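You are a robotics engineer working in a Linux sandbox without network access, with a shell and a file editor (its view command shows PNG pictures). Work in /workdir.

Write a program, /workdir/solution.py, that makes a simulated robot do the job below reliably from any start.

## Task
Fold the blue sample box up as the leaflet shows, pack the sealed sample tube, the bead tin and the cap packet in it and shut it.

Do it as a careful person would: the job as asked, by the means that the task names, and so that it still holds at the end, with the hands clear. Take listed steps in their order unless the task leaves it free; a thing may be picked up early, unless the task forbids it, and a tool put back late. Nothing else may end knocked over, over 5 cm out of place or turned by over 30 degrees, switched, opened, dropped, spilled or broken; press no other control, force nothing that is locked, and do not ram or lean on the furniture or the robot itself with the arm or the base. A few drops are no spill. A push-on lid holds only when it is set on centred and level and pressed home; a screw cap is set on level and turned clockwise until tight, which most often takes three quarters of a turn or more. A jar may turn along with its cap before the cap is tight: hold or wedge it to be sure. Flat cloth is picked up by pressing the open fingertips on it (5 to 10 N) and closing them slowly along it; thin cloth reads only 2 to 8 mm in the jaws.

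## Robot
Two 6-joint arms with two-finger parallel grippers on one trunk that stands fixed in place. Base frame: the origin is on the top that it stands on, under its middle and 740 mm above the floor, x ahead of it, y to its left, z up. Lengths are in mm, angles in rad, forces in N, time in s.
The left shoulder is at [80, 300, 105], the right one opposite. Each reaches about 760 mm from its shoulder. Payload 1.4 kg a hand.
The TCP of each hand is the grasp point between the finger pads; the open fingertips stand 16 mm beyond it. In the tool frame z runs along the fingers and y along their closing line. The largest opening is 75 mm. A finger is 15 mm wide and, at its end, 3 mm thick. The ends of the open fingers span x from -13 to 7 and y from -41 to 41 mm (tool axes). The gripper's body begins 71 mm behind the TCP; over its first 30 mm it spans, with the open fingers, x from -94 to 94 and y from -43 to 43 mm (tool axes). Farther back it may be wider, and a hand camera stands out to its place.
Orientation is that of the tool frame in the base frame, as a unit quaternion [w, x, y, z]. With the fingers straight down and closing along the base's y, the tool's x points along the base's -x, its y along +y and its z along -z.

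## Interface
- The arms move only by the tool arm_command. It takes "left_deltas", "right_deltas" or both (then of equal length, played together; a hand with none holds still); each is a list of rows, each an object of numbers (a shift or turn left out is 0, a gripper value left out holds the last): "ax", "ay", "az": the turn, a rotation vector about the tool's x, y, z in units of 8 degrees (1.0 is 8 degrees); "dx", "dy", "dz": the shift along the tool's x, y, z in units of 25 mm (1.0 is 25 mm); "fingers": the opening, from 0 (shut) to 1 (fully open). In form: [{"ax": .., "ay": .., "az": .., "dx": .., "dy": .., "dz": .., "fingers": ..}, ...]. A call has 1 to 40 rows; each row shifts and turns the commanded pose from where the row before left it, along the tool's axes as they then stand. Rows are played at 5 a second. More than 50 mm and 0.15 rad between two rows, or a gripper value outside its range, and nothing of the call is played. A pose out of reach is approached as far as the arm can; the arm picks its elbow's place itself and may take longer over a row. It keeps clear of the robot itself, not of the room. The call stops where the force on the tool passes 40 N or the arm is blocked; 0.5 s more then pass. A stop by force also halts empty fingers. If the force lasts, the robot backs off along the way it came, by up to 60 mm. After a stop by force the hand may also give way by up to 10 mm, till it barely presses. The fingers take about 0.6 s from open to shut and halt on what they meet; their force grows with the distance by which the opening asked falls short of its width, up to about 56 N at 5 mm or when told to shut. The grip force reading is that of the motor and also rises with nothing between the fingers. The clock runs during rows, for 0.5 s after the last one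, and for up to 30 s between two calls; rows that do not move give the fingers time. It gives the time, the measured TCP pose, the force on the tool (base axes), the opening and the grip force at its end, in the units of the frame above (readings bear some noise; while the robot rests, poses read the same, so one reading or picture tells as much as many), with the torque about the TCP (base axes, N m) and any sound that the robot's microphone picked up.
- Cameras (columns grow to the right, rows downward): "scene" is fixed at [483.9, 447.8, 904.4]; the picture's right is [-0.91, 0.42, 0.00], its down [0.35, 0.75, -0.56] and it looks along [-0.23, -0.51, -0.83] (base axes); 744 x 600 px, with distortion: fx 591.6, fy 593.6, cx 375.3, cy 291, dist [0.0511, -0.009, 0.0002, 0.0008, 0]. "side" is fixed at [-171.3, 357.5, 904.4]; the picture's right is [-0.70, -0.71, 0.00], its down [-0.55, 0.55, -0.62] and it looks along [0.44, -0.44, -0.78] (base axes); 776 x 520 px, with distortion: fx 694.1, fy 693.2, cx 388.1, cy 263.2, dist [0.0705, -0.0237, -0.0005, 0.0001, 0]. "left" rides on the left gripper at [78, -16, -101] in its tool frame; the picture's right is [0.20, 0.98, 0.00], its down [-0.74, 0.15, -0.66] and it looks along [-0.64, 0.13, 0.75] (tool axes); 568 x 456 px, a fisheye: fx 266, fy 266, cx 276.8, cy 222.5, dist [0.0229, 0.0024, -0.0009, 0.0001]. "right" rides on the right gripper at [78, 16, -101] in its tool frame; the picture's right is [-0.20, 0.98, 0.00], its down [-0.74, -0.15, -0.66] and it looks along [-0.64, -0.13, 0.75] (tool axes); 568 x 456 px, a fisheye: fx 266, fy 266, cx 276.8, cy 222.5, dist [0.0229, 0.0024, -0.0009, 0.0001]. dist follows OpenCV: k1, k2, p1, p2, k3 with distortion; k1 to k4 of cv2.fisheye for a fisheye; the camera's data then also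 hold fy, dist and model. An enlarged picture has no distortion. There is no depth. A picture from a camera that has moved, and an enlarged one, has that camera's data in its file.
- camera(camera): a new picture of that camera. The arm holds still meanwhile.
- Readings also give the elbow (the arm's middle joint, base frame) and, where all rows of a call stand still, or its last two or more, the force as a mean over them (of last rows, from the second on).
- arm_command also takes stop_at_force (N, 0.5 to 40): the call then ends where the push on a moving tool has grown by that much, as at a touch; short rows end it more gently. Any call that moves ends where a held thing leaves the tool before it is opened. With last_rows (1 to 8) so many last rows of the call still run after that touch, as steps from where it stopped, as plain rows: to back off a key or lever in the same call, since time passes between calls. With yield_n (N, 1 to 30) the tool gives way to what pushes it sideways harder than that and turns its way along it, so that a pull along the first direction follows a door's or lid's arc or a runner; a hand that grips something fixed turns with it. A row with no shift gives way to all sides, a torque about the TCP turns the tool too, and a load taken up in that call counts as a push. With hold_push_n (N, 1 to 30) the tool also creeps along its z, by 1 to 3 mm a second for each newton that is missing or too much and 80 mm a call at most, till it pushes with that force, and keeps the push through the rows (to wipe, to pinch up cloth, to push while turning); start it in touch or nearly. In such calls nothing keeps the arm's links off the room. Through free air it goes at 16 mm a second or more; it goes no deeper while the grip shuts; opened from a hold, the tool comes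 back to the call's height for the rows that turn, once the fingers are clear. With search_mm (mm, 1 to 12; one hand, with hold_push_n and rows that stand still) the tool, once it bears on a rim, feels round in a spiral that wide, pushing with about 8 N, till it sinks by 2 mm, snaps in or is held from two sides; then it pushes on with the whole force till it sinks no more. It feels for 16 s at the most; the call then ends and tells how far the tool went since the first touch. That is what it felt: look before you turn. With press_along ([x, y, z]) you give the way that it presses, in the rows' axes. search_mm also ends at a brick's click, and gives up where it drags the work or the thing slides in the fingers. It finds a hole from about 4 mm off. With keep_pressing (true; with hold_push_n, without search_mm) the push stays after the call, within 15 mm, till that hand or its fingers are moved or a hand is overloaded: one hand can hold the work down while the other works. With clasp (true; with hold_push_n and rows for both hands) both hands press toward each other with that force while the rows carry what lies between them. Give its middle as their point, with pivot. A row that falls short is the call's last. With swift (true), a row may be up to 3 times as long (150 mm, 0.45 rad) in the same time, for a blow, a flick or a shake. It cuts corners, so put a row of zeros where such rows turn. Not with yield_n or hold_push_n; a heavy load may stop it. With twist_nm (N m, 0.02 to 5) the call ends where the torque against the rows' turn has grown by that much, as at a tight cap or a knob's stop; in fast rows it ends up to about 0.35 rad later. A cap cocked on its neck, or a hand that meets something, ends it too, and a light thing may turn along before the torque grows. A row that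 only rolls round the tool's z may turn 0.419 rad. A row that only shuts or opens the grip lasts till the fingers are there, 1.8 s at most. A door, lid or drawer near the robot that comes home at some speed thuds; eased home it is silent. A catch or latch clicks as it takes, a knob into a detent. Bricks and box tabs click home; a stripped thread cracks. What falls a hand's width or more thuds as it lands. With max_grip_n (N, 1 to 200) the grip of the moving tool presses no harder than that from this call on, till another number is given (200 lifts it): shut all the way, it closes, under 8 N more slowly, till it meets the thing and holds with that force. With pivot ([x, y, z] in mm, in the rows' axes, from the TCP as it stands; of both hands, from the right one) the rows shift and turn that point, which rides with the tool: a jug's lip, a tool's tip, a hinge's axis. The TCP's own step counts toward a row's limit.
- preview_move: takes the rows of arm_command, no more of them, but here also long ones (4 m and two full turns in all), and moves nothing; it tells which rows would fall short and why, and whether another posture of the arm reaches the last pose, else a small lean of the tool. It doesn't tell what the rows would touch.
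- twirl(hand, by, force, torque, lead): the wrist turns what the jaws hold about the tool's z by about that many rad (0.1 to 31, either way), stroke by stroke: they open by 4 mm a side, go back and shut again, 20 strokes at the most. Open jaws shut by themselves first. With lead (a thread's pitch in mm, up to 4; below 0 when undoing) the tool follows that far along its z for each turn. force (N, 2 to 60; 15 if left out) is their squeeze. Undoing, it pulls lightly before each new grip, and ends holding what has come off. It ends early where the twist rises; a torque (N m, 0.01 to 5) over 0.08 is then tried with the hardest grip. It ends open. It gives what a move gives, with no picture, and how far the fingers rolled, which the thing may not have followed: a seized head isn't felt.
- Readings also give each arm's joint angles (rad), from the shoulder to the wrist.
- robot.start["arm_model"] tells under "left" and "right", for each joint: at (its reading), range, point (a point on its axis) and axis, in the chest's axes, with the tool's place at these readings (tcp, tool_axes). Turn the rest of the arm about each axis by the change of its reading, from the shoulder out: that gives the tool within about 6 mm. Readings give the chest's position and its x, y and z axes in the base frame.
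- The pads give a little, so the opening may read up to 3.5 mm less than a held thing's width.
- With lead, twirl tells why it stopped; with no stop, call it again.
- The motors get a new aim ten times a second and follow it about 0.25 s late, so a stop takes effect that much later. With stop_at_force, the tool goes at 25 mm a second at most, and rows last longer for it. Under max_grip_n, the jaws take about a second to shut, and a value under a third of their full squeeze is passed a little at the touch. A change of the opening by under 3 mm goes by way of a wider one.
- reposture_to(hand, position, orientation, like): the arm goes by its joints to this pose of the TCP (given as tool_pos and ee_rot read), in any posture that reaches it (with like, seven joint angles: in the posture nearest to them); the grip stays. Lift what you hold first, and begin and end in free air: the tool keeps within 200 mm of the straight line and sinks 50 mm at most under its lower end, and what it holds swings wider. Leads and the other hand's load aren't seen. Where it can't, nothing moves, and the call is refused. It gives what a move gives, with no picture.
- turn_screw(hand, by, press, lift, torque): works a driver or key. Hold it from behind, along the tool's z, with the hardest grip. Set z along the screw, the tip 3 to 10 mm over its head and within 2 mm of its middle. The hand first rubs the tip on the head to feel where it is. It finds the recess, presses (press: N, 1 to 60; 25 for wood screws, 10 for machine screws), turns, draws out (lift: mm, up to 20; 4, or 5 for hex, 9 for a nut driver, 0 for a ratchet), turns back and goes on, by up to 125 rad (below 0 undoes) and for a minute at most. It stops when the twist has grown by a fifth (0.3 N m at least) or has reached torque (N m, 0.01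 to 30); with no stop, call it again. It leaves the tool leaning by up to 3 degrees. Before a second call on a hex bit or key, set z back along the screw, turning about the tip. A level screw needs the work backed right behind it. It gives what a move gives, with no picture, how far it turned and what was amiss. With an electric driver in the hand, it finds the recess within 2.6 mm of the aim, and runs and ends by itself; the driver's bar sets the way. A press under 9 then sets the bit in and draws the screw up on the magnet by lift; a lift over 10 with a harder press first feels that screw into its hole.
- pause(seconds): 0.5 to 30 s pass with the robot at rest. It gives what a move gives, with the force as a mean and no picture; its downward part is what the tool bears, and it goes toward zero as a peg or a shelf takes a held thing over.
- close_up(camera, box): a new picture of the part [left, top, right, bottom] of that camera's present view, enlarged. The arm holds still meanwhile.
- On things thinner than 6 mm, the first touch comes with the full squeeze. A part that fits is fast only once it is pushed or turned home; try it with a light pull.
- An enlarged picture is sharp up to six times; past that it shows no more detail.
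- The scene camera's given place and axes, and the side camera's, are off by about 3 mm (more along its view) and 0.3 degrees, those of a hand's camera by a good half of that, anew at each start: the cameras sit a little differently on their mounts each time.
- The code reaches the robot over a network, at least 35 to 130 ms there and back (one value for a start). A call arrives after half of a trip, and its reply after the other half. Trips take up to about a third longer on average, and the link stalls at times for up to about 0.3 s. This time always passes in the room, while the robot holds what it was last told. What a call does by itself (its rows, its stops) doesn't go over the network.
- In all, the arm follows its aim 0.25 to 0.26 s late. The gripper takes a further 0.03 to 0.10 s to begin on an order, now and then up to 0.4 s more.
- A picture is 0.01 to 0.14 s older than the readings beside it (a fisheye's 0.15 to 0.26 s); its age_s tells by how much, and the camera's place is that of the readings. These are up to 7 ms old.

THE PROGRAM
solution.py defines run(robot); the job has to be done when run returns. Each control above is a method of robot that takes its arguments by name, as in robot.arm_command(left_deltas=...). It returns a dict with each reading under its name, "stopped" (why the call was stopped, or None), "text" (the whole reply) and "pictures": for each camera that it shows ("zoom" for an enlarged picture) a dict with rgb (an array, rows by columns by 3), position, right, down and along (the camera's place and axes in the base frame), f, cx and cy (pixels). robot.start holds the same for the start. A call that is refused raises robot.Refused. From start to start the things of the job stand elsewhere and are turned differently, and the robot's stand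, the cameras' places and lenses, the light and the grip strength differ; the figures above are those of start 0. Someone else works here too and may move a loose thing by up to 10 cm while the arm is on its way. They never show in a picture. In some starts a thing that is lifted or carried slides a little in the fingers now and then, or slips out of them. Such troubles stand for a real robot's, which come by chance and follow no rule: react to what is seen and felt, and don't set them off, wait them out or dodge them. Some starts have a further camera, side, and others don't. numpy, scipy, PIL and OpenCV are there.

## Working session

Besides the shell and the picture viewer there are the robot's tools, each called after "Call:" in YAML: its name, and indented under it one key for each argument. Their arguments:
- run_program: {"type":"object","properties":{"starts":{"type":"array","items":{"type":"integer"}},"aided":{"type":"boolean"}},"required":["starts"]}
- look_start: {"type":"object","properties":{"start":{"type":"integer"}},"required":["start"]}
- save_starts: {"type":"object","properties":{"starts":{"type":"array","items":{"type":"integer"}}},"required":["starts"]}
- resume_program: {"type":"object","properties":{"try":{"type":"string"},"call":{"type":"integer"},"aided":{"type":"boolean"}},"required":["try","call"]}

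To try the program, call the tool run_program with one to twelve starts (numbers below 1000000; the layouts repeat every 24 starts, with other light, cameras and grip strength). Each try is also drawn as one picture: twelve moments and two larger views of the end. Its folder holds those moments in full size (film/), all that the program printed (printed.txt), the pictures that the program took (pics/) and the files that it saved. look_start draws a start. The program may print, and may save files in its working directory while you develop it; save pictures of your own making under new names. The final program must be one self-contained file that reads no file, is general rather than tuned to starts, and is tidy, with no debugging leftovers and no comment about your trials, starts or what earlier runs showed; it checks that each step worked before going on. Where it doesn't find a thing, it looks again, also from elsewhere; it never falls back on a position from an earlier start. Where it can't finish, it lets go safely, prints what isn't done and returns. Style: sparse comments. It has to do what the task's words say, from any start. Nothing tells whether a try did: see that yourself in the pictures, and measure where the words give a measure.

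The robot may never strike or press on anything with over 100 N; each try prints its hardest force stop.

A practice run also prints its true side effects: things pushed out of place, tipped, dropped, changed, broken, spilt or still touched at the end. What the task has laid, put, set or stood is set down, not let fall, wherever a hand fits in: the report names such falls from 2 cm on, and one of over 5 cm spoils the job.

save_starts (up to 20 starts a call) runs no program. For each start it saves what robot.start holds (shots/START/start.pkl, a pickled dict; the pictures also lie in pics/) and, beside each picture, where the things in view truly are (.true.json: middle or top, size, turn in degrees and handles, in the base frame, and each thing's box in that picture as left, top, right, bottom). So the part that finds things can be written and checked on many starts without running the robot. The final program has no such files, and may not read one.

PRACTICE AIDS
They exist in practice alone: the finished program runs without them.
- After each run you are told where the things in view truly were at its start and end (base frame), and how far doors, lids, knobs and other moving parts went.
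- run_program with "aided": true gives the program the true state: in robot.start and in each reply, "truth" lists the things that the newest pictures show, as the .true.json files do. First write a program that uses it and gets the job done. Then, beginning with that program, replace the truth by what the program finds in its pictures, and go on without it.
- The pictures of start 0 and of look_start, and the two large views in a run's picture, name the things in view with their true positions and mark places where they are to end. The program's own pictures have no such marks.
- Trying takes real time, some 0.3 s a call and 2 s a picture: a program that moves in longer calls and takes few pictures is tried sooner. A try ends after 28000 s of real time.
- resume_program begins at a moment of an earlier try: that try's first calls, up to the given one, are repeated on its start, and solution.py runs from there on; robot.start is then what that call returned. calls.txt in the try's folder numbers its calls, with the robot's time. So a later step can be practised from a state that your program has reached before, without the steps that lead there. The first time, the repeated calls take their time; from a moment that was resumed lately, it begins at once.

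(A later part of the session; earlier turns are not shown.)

```bash
cd /workdir; wc -l src/*.py dev.py; cat build.sh o.sh b.sh; cat src/a_kin.py src/b_box.py
```

```text
  188 src/a_kin.py
  148 src/b_box.py
  254 src/c_belief.py
  139 src/d_rig.py
   45 src/e_site.py
  133 src/f_strokes.py
  328 src/g_fold.py
  111 dev.py
 1346 total
#!/bin/bash
# usage: build.sh exp/file.py   (development build)
cd /workdir; cat src/[a-y]_*.py dev.py $1 > solution.py; python3 -m py_compile solution.py
#!/bin/bash
# prints the newest try's log: o.sh [lines] [width] [run]
cd /workdir; d=${3:-$(ls -d runs/* | tail -1)}; echo $d; grep -v "calibrate:\|^   seen.*\]  [0-9.]*s$\|F\[ *-\?[012] -\?[012] -\?[012]\] o[0-9.]* g0 *$" $d/out.txt | tail -${1:-60} | cut -c1-${2:-200}; grep -A12 Traceback $d/printed.txt | tail -5; date +%T
#!/bin/bash
# brief log of the tries of one run: b.sh 037 [width]
cd /workdir; for d in runs/$1_*; do echo "## $d"; grep -E "^=====|station|scan|SAVED|stopped|reach|carry:.*box|drag:.*box|NOTE" $d/out.txt | sed -E 's/ score / s/; s/ \|[lr] \[.* g[0-9]+ / /' | cut -c1-${2:-150} | awk '/^   scan/{gsub(/[(),\x27]/,""); printf "%s:%s(%s)%s ", $2, $(NF-3), $NF, $(NF-2); n=1; next} /^=====/{next} {if(n)print ""; n=0; print}'; echo; grep -A30 Traceback $d/printed.txt | tail -1; done; date +%T
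"""Folds the blue sample box, packs the tube, the tin and the packet, and shuts it."""
from contextlib import suppress
from typing import NamedTuple

import cv2
import numpy as np
from scipy.ndimage import map_coordinates
from scipy.spatial import ConvexHull
from scipy.spatial.transform import Rotation

X, Y, Z = np.eye(3)
DOWN = np.diag([-1.0, 1.0, -1.0])


class Trouble(Exception):
    """A step that could not be done."""


def vec(*v):
    return np.array(v, float)


def unit(v):
    return v / np.linalg.norm(v, axis=-1, keepdims=True)


def exp(w):
    return cv2.Rodrigues(np.asarray(w, float))[0]


def log(R):
    return Rotation.from_matrix(R).as_rotvec()


def turn(axis, degrees):
    return exp(axis * np.radians(degrees))


def from_quat(q):
    return Rotation.from_quat([q[1], q[2], q[3], q[0]]).as_matrix()


def wrap(degrees):
    return (degrees + 180) % 360 - 180


def sind(a):
    return np.sin(np.radians(a))


def cosd(a):
    return np.cos(np.radians(a))


# ---------------------------------------------------------------- the arms

SIGN = {"left": 1, "right": -1}
FOOT = {hand: vec(60, 300 * s, 105) for hand, s in SIGN.items()}
KEEP_OUT = [(vec(73, 0, -109), 93), (vec(-31, 0, -75), 131), (vec(-28, 0, -251), 91)]
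UPPER, FORE, BEND, WRIST = 264.0, 252.23, 0.2402, 74.0
WRIST_TO_TIP = vec(44.0, 0, 182.3)
TIP = 16.0
JOINT_LOW = vec(-2.583, -1.536, 0.035, -1.536, -1.536, -2.059)
JOINT_HIGH = vec(2.583, 2.059, 3.054, 1.536, 1.536, 2.059)
SAG = vec(0, 0.08, 0.05, 0.65, 0.5, 0)
GIVE = (1 / vec(220, 240, 240, 19, 16, 9) + np.radians(SAG)) / 1000
FULL = 75.0


class Pose(NamedTuple):
    """Place and axes of the fingertips, their opening, and the force and moment that they exert."""
    p: np.ndarray
    R: np.ndarray
    opening: float
    load: np.ndarray = np.zeros(6)

    def shifted(self, by):
        return self._replace(p=self.p + by)

    def opened(self, opening):
        return self._replace(opening=opening)

    def placed(self, R, t):
        return Pose(R @ self.p + t, R @ self.R, self.opening, np.r_[R @ self.load[:3], R @ self.load[3:]])

    def pushing(self, force, at=None):
        return self._replace(load=np.r_[force, np.cross((self.p if at is None else at) - self.p, force)])


def chain(hand, q):
    """Joint points, joint axes, and the place and axes of the fingertips."""
    yaw = exp(Z * q[0])
    pitch = q[1:4].sum()
    points = [FOOT[hand], FOOT[hand] + 20 * yaw[:, 0]]
    for length, a in ((UPPER, q[1]), (FORE, q[1] + q[2] - BEND), (WRIST, pitch)):
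        points.append(points[-1] + length * (yaw @ vec(np.sin(a), 0, np.cos(a))))
    wrist = yaw @ exp(Y * pitch)
    R = wrist @ exp(X * q[4]) @ exp(Z * q[5])
    axes = [Z, yaw[:, 1], yaw[:, 1], yaw[:, 1], wrist[:, 0], R[:, 2]]
    return np.array(points + points[-1:]), np.array(axes), points[-1] + R @ WRIST_TO_TIP, R


def joints_for(hand, p, R):
    """Joint angles for fingertip poses, and how far they are inside their limits."""
    w = p - R @ WRIST_TO_TIP - FOOT[hand]
    yaw = np.arctan2(w[..., 1], w[..., 0])
    c, s = np.cos(yaw)[..., None], np.sin(yaw)[..., None]
    ahead, across = c * R[..., 0, :] + s * R[..., 1, :], c * R[..., 1, :] - s * R[..., 0, :]
    pitch = np.arctan2(ahead[..., 2], R[..., 2, 2]) % (2 * np.pi)
    x, z = np.hypot(w[..., 0], w[..., 1]) - 20 - WRIST * np.sin(pitch), w[..., 2] - WRIST * np.cos(pitch)
    stretch = (x * x + z * z - UPPER ** 2 - FORE ** 2) / (2 * UPPER * FORE)
    elbow = np.arccos(np.clip(stretch, -1, 1))
    lift = np.arctan2(x, z) - np.arctan2(FORE * np.sin(elbow), UPPER + FORE * np.cos(elbow))
    q = np.stack([yaw, lift, elbow + BEND, pitch - lift - elbow - BEND,
                  -np.arcsin(np.clip(across[..., 2], -1, 1)), np.arctan2(across[..., 0], across[..., 1])], -1)
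    return q, np.minimum(np.minimum(q - JOINT_LOW, JOINT_HIGH - q).min(-1), 2 * (1 - stretch))


def ease(hand, p, R):
    """How comfortably fingertip poses are reached: inside the joints' limits, clear of the arm's foot and the mast."""
    q, margin = joints_for(hand, p, R)
    margin = np.minimum(margin, 1.35 + SIGN[hand] * q[..., 0])
    for middle, radius in KEEP_OUT:
        at = p + R @ middle
        x, y, z = np.moveaxis(at - FOOT[hand], -1, 0)
        nearest = np.minimum(np.sqrt(x * x + y * y + np.maximum(z, 0) ** 2) - 20, np.hypot(at[..., 0], at[..., 1]) - 25)
        margin = np.minimum(margin, (nearest - radius) / 200)
    return margin


def leaning(hand, pose):
    """The pose to command so that the soft joints exert the pose's load."""
    if not pose.load.any():
        return pose
    q = joints_for(hand, pose.p, pose.R)[0]
    points, axes, tip, _ = chain(hand, q)
    torque = (axes * (np.cross(tip - points, pose.load[:3]) + pose.load[3:])).sum(1)
    return Pose(*chain(hand, q + torque * GIVE)[2:], pose.opening)


def weight_torques(hand, q):
    points, axes, _, R = chain(hand, q)
    masses = ((1.47, points[1:3].mean(0), 2), (0.98, points[2:4].mean(0), 3),
              (0.87, points[4], 5), (0.6, points[4] + R @ vec(10, 0, 70), 6))
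    torque = np.zeros(6)
    for kg, at, count in masses:
        d, a = at - points[:count], axes[:count]
        torque[:count] += 0.00981 * kg * (d[:, 0] * a[:, 1] - d[:, 1] * a[:, 0])
    return torque


class Solid:
    """A convex body, given by its corners."""

    def __init__(self, corners):
        hull = ConvexHull(corners)
        self.corners = np.asarray(corners, float)[hull.vertices]
        self.planes = np.unique(hull.equations.round(5), axis=0)

    def hides(self, eye, points, margin=0.0):
        a = self.planes[:, :3] @ eye + self.planes[:, 3] - margin
        b = points @ self.planes[:, :3].T + self.planes[:, 3] - margin
        t = a / np.where(np.abs(a - b) < 1e-9, 1e-9, a - b)
        enter = np.where((a > 0) & (b <= 0), t, 0).max(1)
        leave = np.where((a <= 0) & (b > 0), t, 1).min(1)
        return (enter < leave) & ~((a > 0) & (b > 0)).any(1)

    def distance(self, points):
        return (points @ self.planes[:, :3].T + self.planes[:, 3]).max(1)


def block(x, y, z):
    return Solid([(a, b, c) for a in x for b in y for c in z])


def finger_slab(side, *levels):
    return Solid([(x, side * y, z) for z, back, thick in levels for x in (back, 6) for y in (0, thick)])


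FINGER = {s: [finger_slab(s, (0, -5, 2), (-26, -30, 7.5)), finger_slab(s, (-26, -30, 7.5), (-50, -55, 19)),
              finger_slab(s, (-50, -55, 19), (-66, -94, 27), (-80, -94, 27))] for s in (1, -1)}
PALM = [block((-94, 6), (-47, 47), (-103, -80)), block((-94, -14), (-30, 30), (-210, -103))]
LENS = {h: block((62, 94), (-16 * s - 16, -16 * s + 16), (-133, -101)) for h, s in SIGN.items()}


def gripper_parts(hand, p, R, opening):
    parts = [(solid, p + R[:, 1] * s * opening / 2, R) for s in (1, -1) for solid in FINGER[s]]
    return parts + [(solid, p, R) for solid in PALM + [LENS[hand]]]


# ---------------------------------------------------------------- the box
# Box frame: origin under the middle of the floor panel, y toward the lid. Panels are drawn flat.

CARD = 3.1


def mirrored(half):
    return half + [(-x, y) for x, y in half[::-1]]


def panel_table():
    table = {
        "floor": (None, None, None, mirrored([(81.5, 69), (81.5, -69)])),
        "front": ("floor", (0, -69), -X, mirrored([(81.5, -69), (82.3, -75), (82.3, -112.2)])),
        "rim": ("front", (0, -112.2), -X, mirrored([(78, -112.2), (78, -118.9)])),
        "inner": ("rim", (0, -118.9), -X, mirrored([(78, -118.9), (75, -159), (62, -159), (60, -162),
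                                                     (29.5, -162), (27.5, -159)])),
        "back": ("floor", (0, 69), X, mirrored([(81, 112), (81, 69)])),
        "lid": ("back", (0, 112), X, mirrored([(77, 240), (77, 112)])),
        "flap": ("lid", (0, 240), X, mirrored([(60, 272.5), (71, 240)])),
    }
    for s, tag in ((1, "+"), (-1, "-")):
        for name, parent, pivot, axis, outline in (
                ("side", "floor", (81.5, 0), -Y * s, [(81.5, 65.7), (123.8, 65.7), (123.8, -65.7), (81.5, -65.7)]),
                ("fore", "side" + tag, (0, -65.7), -X,
                 [(84, -65.7), (122, -65.7), (122, -101), (112, -121), (84, -121)]),
                ("hind", "side" + tag, (0, 65.7), X, [(84, 115.2), (112, 115.2), (122, 96), (122, 65.7), (84, 65.7)]),
                ("wing", "lid", (77, 0), -Y * s, [(77, 231.5), (111.3, 218), (111.3, 155), (103, 139.5),
                                                  (95, 127.5), (88, 120.5), (83, 118), (77, 117)])):
            table[name + tag] = (parent, (s * pivot[0], pivot[1]), axis, [(s * x, y) for x, y in outline[::s]])
    return table


PANELS = panel_table()
NAMES = list(PANELS)
HINGES = NAMES[1:]
SLABS = {n: Solid([(x, y, z) for x, y in PANELS[n][3] for z in (0, CARD)]) for n in NAMES}
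SLOTS = [[(x - 18, -64.7), (x + 18, -64.7), (x + 18, -60), (x - 18, -60)] for x in (-44.5, 44.5)]


def carried_by(name):
    return [] if name == "floor" else carried_by(PANELS[name][0]) + [name]


CARRIES = np.array([[h in carried_by(n) for h in HINGES] for n in NAMES])


def cut_edges(step=3.5):
    """Points along the card's cut edges: panel number, flat place and outward direction."""
    found = []
    outlines = [(n, PANELS[n][3], 1) for n in NAMES] + [("floor", slot[::-1], -1) for slot in SLOTS]
    for name, outline, way in outlines:
        for a, b in zip(outline, outline[1:] + outline[:1]):
            a, b = vec(*a, CARD / 2), vec(*b, CARD / 2)
            length = np.linalg.norm(b - a)
            if length < 7:
                continue
            out = way * np.cross(Z, (b - a) / length)
            for t in np.linspace(2.5, length - 2.5, max(2, int(length / step))):
                p = a + (b - a) * t / length
                if all(SLABS[n].distance((p + 0.8 * out)[None])[0] > 0 for n in NAMES if n != name):
                    found.append((NAMES.index(name), p, out))
    return tuple(np.array(column) for column in zip(*found))


EDGE_PANEL, EDGE_POINT, EDGE_OUT = cut_edges()


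def panel_frames(place, angles):
    """For each panel the rotation and shift that take its flat drawing to the room."""
    frames = {"floor": (turn(Z, place[2]), vec(place[0], place[1], 0))}
    for name, angle in zip(HINGES, angles):
        parent, pivot, axis, _ = PANELS[name]
        R, t = frames[parent]
        pivot, F = vec(*pivot, CARD / 2), turn(axis, angle)
        frames[name] = R @ F, t + R @ (pivot - F @ pivot)
    return frames


# ---------------------------------------------------------------- cameras

def project(pic, eye, axes, points):
    x, y, z = np.moveaxis((points - eye) @ axes, -1, 0)
    if pic.get("model") == "fisheye":
        r = np.hypot(x, y) + 1e-9
        t = np.arctan2(r, z)
        d = t * (1 + sum(k * t ** (2 * i + 2) for i, k in enumerate(pic["dist"]))) / r
        u, v = d * x, d * y
    else:
        z = np.maximum(z, 1.0)
        u, v = x / z, y / z
        if pic.get("model") == "radial":
            k1, k2, p1, p2, k3 = pic["dist"]
            r2 = np.minimum(u * u + v * v, 1.5)
            g = 1 + k1 * r2 + k2 * r2 ** 2 + k3 * r2 ** 3
            u, v = u * g + 2 * p1 * u * v + p2 * (r2 + 2 * u * u), v * g + p1 * (r2 + 2 * v * v) + 2 * p2 * u * v
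    return np.stack([pic["f"] * u + pic["cx"], pic.get("fy", pic["f"]) * v + pic["cy"]], -1)


def given_pose(pic):
    U, _, V = np.linalg.svd(np.stack([pic["right"], pic["down"], pic["along"]], 1))
    return np.asarray(pic["position"], float), U @ V


def blueness(rgb):
    im = rgb.astype(np.float32)
    return im[..., 2] - im[..., 0]


def sample(image, uv, outside=np.nan):
    return map_coordinates(image, [uv[..., 1], uv[..., 0]], order=1, cval=outside)


def table_grid(x, y, z, step):
    gx, gy = np.meshgrid(np.arange(*x, step), np.arange(*y, step))
    return np.stack([gx, gy, np.full(gx.shape, float(z))], -1)


def seen_from_above(pic, eye, axes, grid):
    uv = project(pic, eye, axes, grid).astype(np.float32)
    return cv2.remap(pic["rgb"], uv[..., 0], uv[..., 1], cv2.INTER_LINEAR)


def card_and_wood(rgb):
    r, g, b = np.moveaxis(rgb.astype(np.float32), -1, 0)
    tint = (b - r) / (b + r + 20)
    return (tint > 0.14) & (b > 1.08 * g), (tint < -0.08) & (r > g)


def find_blank(views):
    """Best place of the flat blank in pictures given as (picture, eye, axes); and its match from 0 to 1."""
    step, half = 4.0, 72
    grid = table_grid((-330, 700), (-680, 680), CARD, step)
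    votes = np.zeros((2,) + grid.shape[:2], bool)
    for view in views:
        votes |= np.array(card_and_wood(seen_from_above(*view, grid)))
    field = (votes[0] * 1.0 - (votes[1] & ~votes[0]) * 1.5).astype(np.float32)
    best = (-np.inf,)
    for yaw in range(-180, 180, 3):
        shape = np.zeros((2 * half + 1, 2 * half + 1), np.uint8)
        for name in NAMES:
            outline = np.array(PANELS[name][3]) @ turn(Z, yaw)[:2, :2].T / step + half
            cv2.fillPoly(shape, [np.round(outline * 16).astype(np.int32)], 1, shift=4)
        _, score, _, at = cv2.minMaxLoc(cv2.matchTemplate(field, shape.astype(np.float32), cv2.TM_CCORR))
        best = max(best, (score / shape.sum(), *grid[at[1] + half, at[0] + half, :2], yaw))
    return vec(*best[1:]), best[0]
```

```bash
cd /workdir; cat src/c_belief.py src/d_rig.py
```

```text
# ---------------------------------------------------------------- what the robot believes

MOUNT_AT = {"left": vec(77.69, -16.12, -100.89 - TIP), "right": vec(77.61, 16.09, -100.18 - TIP)}
MOUNT_AXES = {h: given_pose({"position": 0, "right": vec(0.2027 * s, 0.9793, 0), "down": vec(-0.7384, 0.1527 * s, -0.6568),
                             "along": vec(-0.6432, 0.1332 * s, 0.754)})[1] for h, s in SIGN.items()}
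PLAY = 0.13


class Belief:
    """One Kalman filter over the errors of arms and cameras, the box's place and its fold angles.

    Angles are in degrees. The measurements are the card's cut edges in any picture.
    """

    def __init__(self):
        self.at, spread = {}, []
        blocks = [("place", [30, 30, 6]), ("folds", [0.05] * len(HINGES))]
        for h in SIGN:
            blocks += [((h, "zero"), [1.5, 1.2, 1.2, 3, 3, 4]), ((h, "play"), [PLAY] * 6), ((h, "foot"), [7, 7, 5]),
                       ((h, "mount"), [2, 2, 2, 0.25, 0.25, 0.25]), ((h, "sag"), [1e-3, 0.06, 0.1, 0.3, 0.3, 1e-3])]
        blocks += [(c, [5, 5, 5, 0.4, 0.4, 0.4]) for c in ("scene", "side")]
        for key, values in blocks:
            self.at[key] = slice(len(spread), len(spread) + len(values))
            spread += values
        self.x, self.P = np.zeros(len(spread)), np.diag(np.square(spread))
        self.grippers = {}

    def __getitem__(self, key):
        if key in HINGES:
            return self.x[self.at["folds"].start + HINGES.index(key)]
        return self.x[self.at[key]]

    def indices(self, key):
        if key in HINGES:
            return np.array([self.at["folds"].start + HINGES.index(key)])
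        return np.arange(len(self.x))[self.at[key]]

    def assume(self, key, value, spread):
        i = self.indices(key)
        self.x[i], self.P[i], self.P[:, i] = value, 0, 0
        self.P[i, i] = np.square(spread)

    def loosen(self, key, spread):
        i = self.indices(key)
        self.P[i, i] += np.square(spread)

    def spread(self, key):
        i = self.indices(key)
        return np.sqrt(self.P[i, i])

    def joint_error(self, hand, q):
        sag = (SAG + self[hand, "sag"]) * weight_torques(hand, q)
        return np.radians(self[hand, "zero"] + self[hand, "play"] + sag)

    def true_chain(self, hand, p, R):
        q = joints_for(hand, p, R)[0]
        points, axes, p, R = chain(hand, q + self.joint_error(hand, q))
        return points + self[hand, "foot"], axes, p + self[hand, "foot"], R

    def reading_for(self, hand, p, R):
        q = joints_for(hand, p - self[hand, "foot"], R)[0]
        q = q - self.joint_error(hand, q - self.joint_error(hand, q))
        return chain(hand, q)[2:]

    def frames(self):
        return panel_frames(self["place"], self["folds"])

    def camera(self, pic):
        """The camera's true place and axes, and how each error moves it: (state index, point, turn, shift)."""
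        name, none = pic["camera"], np.zeros(3)
        eye, axes = given_pose(pic)
        if name not in SIGN:
            e, i = self[name], self.indices(name)
            eye = eye + e[:3]
            motions = [(i[k], eye, none, d) for k, d in enumerate(np.eye(3))]
            motions += [(i[3 + k], eye, np.radians(d), none) for k, d in enumerate(np.eye(3))]
            return eye, exp(np.radians(e[3:])) @ axes, motions
        R = axes @ MOUNT_AXES[name].T
        p, R, motions = self.arm(name, eye - R @ MOUNT_AT[name], R)
        e, i = self[name, "mount"], self.indices((name, "mount"))
        eye = p + R @ (MOUNT_AT[name] + e[:3])
        motions += [(i[k], eye, none, R[:, k]) for k in range(3)]
        motions += [(i[3 + k], eye, np.radians(R[:, k]), none) for k in range(3)]
        return eye, R @ exp(np.radians(e[3:])) @ MOUNT_AXES[name], motions

    def arm(self, hand, p, R):
        """The true pose for a reading, and how each error moves it."""
        torque = weight_torques(hand, joints_for(hand, p, R)[0])
        points, axes, p, R = self.true_chain(hand, p, R)
        motions = [(j, p, np.zeros(3), d) for j, d in zip(self.indices((hand, "foot")), np.eye(3))]
        for key, gain in (("zero", np.ones(6)), ("play", np.ones(6)), ("sag", torque)):
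            motions += [(j, points[k], np.radians(axes[k]) * gain[k], np.zeros(3))
                        for k, j in enumerate(self.indices((hand, key)))]
        return p, R, motions

    def view(self, pic):
        return (pic, *self.camera(pic)[:2])

    def robot_hides(self, pic, eye, points):
        hidden = np.zeros(len(points), bool)
        rays = points - eye
        for hand, (p, R, opening, _) in pic["grippers"].items():
            joints, _, p, R = self.true_chain(hand, p, R)
            own = hand == pic["camera"]
            for solid, at, axes in gripper_parts(hand, p, R, opening)[:-1 if own else None]:
                hidden |= solid.hides((eye - at) @ axes, (points - at) @ axes, 2.5 if own else 4)
            beads = np.linspace([joints[0] - 80 * Z, *joints[1:4]], joints[1:5], 7).reshape(-1, 3) - eye
            t = np.clip(rays @ beads.T / (rays * rays).sum(1)[:, None], 0, 1)
            hidden |= (np.linalg.norm(t[..., None] * rays[:, None] - beads, axis=2) < 42).any(1)
        return hidden

    def edges(self, frames, eye, chosen):
        """Where the chosen edge points lie on the face that the camera sees, with outward and lengthwise directions."""
        R = np.array([frames[n][0] for n in NAMES])[EDGE_PANEL[chosen]]
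        t = np.array([frames[n][1] for n in NAMES])[EDGE_PANEL[chosen]]
        middle = np.einsum("nij,nj->ni", R, EDGE_POINT[chosen]) + t
        out = np.einsum("nij,nj->ni", R, EDGE_OUT[chosen])
        facing = (unit(eye - middle) * R[:, :, 2]).sum(1)
        points = middle + R[:, :, 2] * (np.sign(facing) * CARD / 2)[:, None]
        return points, out, np.cross(R[:, :, 2], out), np.abs(facing)

    def visible_edges(self, pic, frames, eye, axes, chosen):
        points, out, along, facing = self.edges(frames, eye, chosen)
        uv = project(pic, eye, axes, points)
        height, width = pic["rgb"].shape[:2]
        good = (facing > 0.17) & (uv > 4).all(1) & (uv < [width - 5, height - 5]).all(1)
        if pic.get("model") == "fisheye":
            good &= np.linalg.norm(uv - [pic["cx"], pic["cy"]], axis=1) < 1.09 * pic["f"]
        probes = points - 1.2 * out
        probes += unit(eye - probes) * 1.0
        for name in NAMES:
            R, t = frames[name]
            good[good] = ~SLABS[name].hides((eye - t) @ R, (probes[good] - t) @ R)
        chosen, points, out, along, uv = chosen[good], points[good], out[good], along[good], uv[good]
        beyond = points + 3 * out
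        beyond += 300 * unit(beyond - eye)
        on_card = np.zeros(len(chosen), bool)
        for k, name in enumerate(NAMES):
            R, t = frames[name]
            on_card |= SLABS[name].hides((eye - t) @ R, (beyond - t) @ R) & (EDGE_PANEL[chosen] != k)
        on_card &= points[:, 2] > 5
        tangent = unit(project(pic, eye, axes, points + along) - uv)
        normal = np.stack([-tangent[:, 1], tangent[:, 0]], 1)
        normal *= np.sign(((project(pic, eye, axes, points + out) - uv) * normal).sum(1))[:, None]
        return chosen, points, uv, normal, on_card

    def jacobian(self, pic, frames, eye, axes, motions, points, uv, normal, panels):
        g = np.stack([((project(pic, eye, axes, points + 0.1 * d) - uv) * normal).sum(1) * 10 for d in np.eye(3)], 1)
        moment = np.cross(points, g)
        J = np.zeros((len(points), len(self.x)))
        for i, at, w, v in motions:
            J[:, i] = -(moment @ w + g @ (v - np.cross(w, at)))
        i = self.indices("place")
        J[:, i[:2]] = g[:, :2]
        J[:, i[2]] = np.radians(moment[:, 2] - g @ np.cross(Z, frames["floor"][1]))
        for k, (name, i) in enumerate(zip(HINGES, self.indices("folds"))):
            R, t = frames[name]
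            w, at = np.radians(R @ PANELS[name][2]), R @ vec(*PANELS[name][1], CARD / 2) + t
            J[:, i] = (moment @ w - g @ np.cross(w, at)) * CARRIES[panels, k]
        return J

    @staticmethod
    def prepare(pic):
        if "blue" not in pic:
            blue = cv2.GaussianBlur(blueness(pic["rgb"]), (0, 0), 0.8)
            card = card_and_wood(pic["rgb"])[0]
            pic["blue"] = blue / max(25.0, float(np.median(blue[card])) if card.sum() > 200 else 70.0)
        return pic["blue"]

    def strongest_edges(self, pic, uv, normal, on_card, reach):
        """How far off the nearest clear edge lies; before other card a shaded panel may be the darker one."""
        offsets = np.arange(-reach - 1.5, reach + 1.6, 0.5)
        profile = np.nan_to_num(sample(self.prepare(pic), uv[:, None] + normal[:, None] * offsets[None, :, None]), nan=-9)
        inside, outside = profile[:, :-4], profile[:, 4:]
        drop = np.maximum(inside - outside, 0.7 * on_card[:, None] * (outside - inside)) * (inside > 0.15) * (outside > -9)
        offsets, rows = offsets[2:-2], np.arange(len(uv))
        k = (np.minimum(drop, 0.5 + 0.1 * drop) * (1 - 0.3 * np.abs(offsets) / reach)).argmax(1)
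        for _ in range(3):
            k = k.clip(1, len(offsets) - 2)
            k = k + np.stack([drop[rows, k - 1], drop[rows, k], drop[rows, k + 1]]).argmax(0) - 1
        k = k.clip(1, len(offsets) - 2)
        a, b, c = drop[rows, k - 1], drop[rows, k], drop[rows, k + 1]
        return offsets[k] + 0.5 * np.clip(0.5 * (a - c) / np.minimum(a - 2 * b + c, -1e-6), -1, 1), b > 0.18

    def fit(self, pics, mean):
        """Moves the state onto the edges. Returns the information gained, and per picture the points seen and matched."""
        prior = np.linalg.inv(self.P + 1e-9 * np.eye(len(self.x)))
        cap, everything = np.inf, np.arange(len(EDGE_PANEL))
        free = [everything[~self.robot_hides(pic, eye, self.edges(self.frames(), eye, everything)[0])]
                for pic, eye, _ in map(self.view, pics)]
        for stage in range(12):
            frames, found, widest = self.frames(), [], 0
            for pic, candidates in zip(pics, free):
                eye, axes, motions = self.camera(pic)
                chosen, points, uv, normal, on_card = self.visible_edges(pic, frames, eye, axes, candidates)
                if len(chosen) < 8:
                    found.append((chosen, np.zeros((0, len(self.x))), np.zeros(0), np.zeros(0, bool), 1))
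                    continue
                J = self.jacobian(pic, frames, eye, axes, motions, points, uv, normal, EDGE_PANEL[chosen])
                doubt = np.percentile(np.sqrt(((J @ self.P) * J).sum(1)), 90)
                reach = np.clip(min(2 * doubt, 40) * 0.62 ** stage, 2.5, cap)
                widest = max(widest, reach)
                found.append((chosen, J, *self.strongest_edges(pic, uv, normal, on_card, reach), max(0.5, reach / 6)))
            step, start = np.zeros(len(self.x)), self.x - mean
            for inner in range(5):
                gain, pull = np.zeros_like(prior), np.zeros(len(self.x))
                for _, J, miss, good, scale in found:
                    scale = scale * (3 if inner == 0 else 1)
                    w = good / (1 + ((miss - J @ step) / scale) ** 2) / (2.5 * scale) ** 2
                    gain += J.T @ (J * w[:, None])
                    pull += J.T @ (miss * w)
                step = np.linalg.solve(prior + gain, pull - prior @ start)
            self.x = self.x + step
            if widest <= 2.5 and max(np.abs(J @ step).max(initial=0) for _, J, *_ in found) < 0.6:
                break
        tally = [(chosen[:len(miss)], good & (np.abs(miss - J @ step) < 1.2)) for chosen, J, miss, good, _ in found]
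        return np.linalg.inv(prior + gain), tally

    def update(self, pics, tries=1):
        """Learns from the pictures. Returns for each panel how many edge points were in view and how many matched."""
        mean, best = self.x.copy(), None
        root = np.linalg.cholesky(self.P + 1e-9 * np.eye(len(mean)))
        random = np.random.default_rng(0)
        for attempt in range(tries):
            self.x = mean + (root @ random.normal(size=len(mean)) if attempt else 0)
            P, tally = self.fit(pics, mean)
            chosen, matched = (np.concatenate(column) for column in zip(*tally))
            counts = np.array([np.bincount(EDGE_PANEL[c], minlength=len(NAMES)) for c in (chosen, chosen[matched])])
            if best is None or counts[1].sum() > best[0][1].sum():
                best = counts, self.x, P
            if counts[1].sum() > 0.7 * counts[0].sum() > 40:
                break
        counts, x, P = best
        trusted = counts[1].sum() > max(25, 0.35 * counts[0].sum())
        self.x, self.P = (x, (P + P.T) / 2) if trusted else (mean, self.P)
        return {n: counts[:, k] * [1, trusted] for k, n in enumerate(NAMES)}

    def scan(self, pics, hinge, angles):
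        """The angle, out of those given, at which the hinge makes the card's edges fit the pictures best."""
        column = HINGES.index(hinge)
        carried = np.flatnonzero(CARRIES[EDGE_PANEL, column])
        folds, scores = self["folds"].copy(), np.zeros(len(angles))
        for pic, eye, axes in map(self.view, pics):
            for k, angle in enumerate(angles):
                folds[column] = angle
                frames = panel_frames(self["place"], folds)
                free = carried[~self.robot_hides(pic, eye, self.edges(frames, eye, carried)[0])]
                chosen, _, *found = self.visible_edges(pic, frames, eye, axes, free)
                if len(chosen):
                    miss, good = self.strongest_edges(pic, *found, 3.5)
                    scores[k] += (good * (1 - (miss / 4.5) ** 2) - 0.3).sum()
        return angles[scores.argmax()], scores.max()


# ---------------------------------------------------------------- moving and looking

def tool(pointing, camera_side):
    z = unit(vec(*pointing))
    y = unit(np.cross(z, camera_side))
    return np.stack([np.cross(y, z), y, z], 1)


def between(a, b, t):
    return Pose(a.p + (b.p - a.p) * t, a.R @ exp(log(a.R.T @ b.R) * t), a.opening + (b.opening - a.opening) * t,
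                a.load + (b.load - a.load) * t)


class Rig:
    """Moves the fingertips through true poses and keeps the belief up to date."""

    def __init__(self, robot):
        self.robot, self.belief, self.reply = robot, Belief(), robot.start
        self.cameras = {n: robot.start["pictures"][n] for n in ("scene", "side") if n in robot.start["pictures"]}
        self.told = {h: self.read(h) for h in SIGN}
        self.moved, self.adrift = set(), set()
        self.barred = {h: [] for h in SIGN}

    def read(self, hand):
        R = from_quat(self.reply[hand + "_ee_rot"])
        return Pose(vec(*self.reply[hand + "_tool_pos"]) + TIP * R[:, 2], R, self.reply[hand + "_opening"])

    def truly(self, hand, pose):
        return Pose(*self.belief.true_chain(hand, pose.p, pose.R)[2:], pose.opening, pose.load)

    def actual(self, hand):
        return self.truly(hand, self.read(hand))

    def aim(self, hand):
        return self.truly(hand, self.told[hand])

    def force(self, hand):
        return vec(*self.reply[hand + "_force"])

    def ease(self, hand, p, R):
        """As ease, but also shuns the poses where this arm has fallen short."""
        margin = ease(hand, p, R)
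        for pose in self.barred[hand]:
            apart = np.linalg.norm(p - pose.p, axis=-1) / 200 + np.linalg.norm(R - pose.R, axis=(-2, -1)) / 4
            margin = np.minimum(margin, apart - 0.12)
        return margin

    def path(self, hand, goals, speed=220.0, start=None):
        """One pose for each row, from the present aim through the goals."""
        poses, last = [], start or self.aim(hand)
        for goal in goals:
            swing = np.linalg.norm(log(last.R.T @ goal.R))
            count = max(1, int(np.ceil(max(np.linalg.norm(goal.p - last.p) * 5 / speed,
                                           swing / min(0.125, speed / 500),
                                           np.abs(goal.load - last.load)[:3].max() / 8) - 1e-6)))
            poses += [between(last, goal, (k + 1) / count) for k in range(count)]
            last = goal
        return poses

    def row(self, hand, pose):
        told = Pose(*self.belief.reading_for(hand, pose.p, pose.R), pose.opening, pose.load)
        old, new = leaning(hand, self.told[hand]), leaning(hand, told)
        self.told[hand] = told
        shift = old.R.T @ (new.p - TIP * new.R[:, 2] - old.p + TIP * old.R[:, 2]) / 25
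        values = [*shift, *np.degrees(log(old.R.T @ new.R)) / 8, np.clip(pose.opening / FULL, 0, 1)]
        return dict(zip(("dx", "dy", "dz", "ax", "ay", "az", "fingers"), map(float, values)))

    def play(self, paths, **options):
        """Plays lists of poses, one for each hand."""
        count = max(map(len, paths.values()))
        for first in range(0, count, 40):
            rows = {hand + "_deltas": [self.row(hand, poses[min(k, len(poses) - 1)])
                                       for k in range(first, min(count, first + 40))] for hand, poses in paths.items()}
            self.reply = self.robot.arm_command(**rows, **options)
            self.moved |= set(paths)
            if self.reply["stopped"] or "out of reach" in self.reply["text"]:
                for hand in paths:
                    self.told[hand] = self.read(hand)
                    if hand + " hand out of reach" in self.reply["text"]:
                        self.barred[hand].append(self.actual(hand))
                self.adrift |= set(paths)
                raise Trouble(self.reply["stopped"] or "a pose was out of reach")
        for hand in self.adrift & set(paths):
            # a stop leaves the arm's own aim unknown till the hand hangs free again
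            if paths[hand][-1].p[2] > 45 and not paths[hand][-1].load.any():
                self.told[hand] = self.read(hand)
                self.adrift.remove(hand)

    def go(self, hand, *goals, speed=220.0, **options):
        return self.play({hand: self.path(hand, goals, speed)}, **options)

    def crossing(self, hand, goal, height):
        """Poses that go up to the height, over and down to the goal, the wrist turning as its joints allow."""
        ends = [pose.shifted(max(0, height - pose.p[2]) * Z)._replace(load=np.zeros(6)) for pose in (self.aim(hand), goal)]
        first, last = (np.clip(joints_for(hand, e.p, e.R)[0], JOINT_LOW + 0.06, JOINT_HIGH - 0.06) for e in ends)
        poses = []
        for t in np.linspace(0, 1, 2 + int(np.abs(last - first).max() / 0.11)):
            p, R = chain(hand, first + (last - first) * t)[2:]
            line = between(*ends, t)
            poses.append(Pose(vec(p[0], p[1], max(p[2], line.p[2])), R, line.opening))
        return poses + [goal]

    def travel(self, goals, height=80.0):
        return self.play({hand: self.path(hand, self.crossing(hand, goal, height)) for hand, goal in goals.items()})

    def on_box(self, *poses):
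        return [pose.placed(*self.belief.frames()["floor"]) for pose in poses]

    def wait(self, seconds):
        self.reply = self.robot.pause(seconds=float(np.clip(seconds, 0.5, 30)))

    def picture(self, camera, box=None):
        if box is None:
            pic = self.robot.camera(camera=camera)["pictures"][camera]
        else:
            pic = self.robot.close_up(camera=camera, box=[int(v) for v in box])["pictures"]["zoom"]
        for hand in self.moved:
            self.belief.assume((hand, "play"), 0, PLAY)
        self.moved = set()
        return dict(pic, camera=camera, grippers={h: self.read(h) for h in SIGN})

    def close_up(self, camera, points):
        whole = dict(self.cameras[camera], camera=camera)
        uv = project(*self.belief.view(whole), np.asarray(points))
        height, width = whole["rgb"].shape[:2]
        low, high = np.maximum(uv.min(0) - 8, 0), np.minimum(uv.max(0) + 8, [width, height])
        return self.picture(camera, [*low, *high] if (high - low).min() > 20 else None)

    def box_corners(self, names=NAMES):
        frames = self.belief.frames()
        return np.vstack([SLABS[n].corners @ frames[n][0].T + frames[n][1] for n in names])

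    def pictures(self, *cameras):
        corners = self.box_corners()
        corners = np.vstack([corners - 10, corners + 10, corners + 45 * Z])
        return [self.picture(c) if c in SIGN else self.close_up(c, corners)
                for c in cameras if c in SIGN or c in self.cameras]
```

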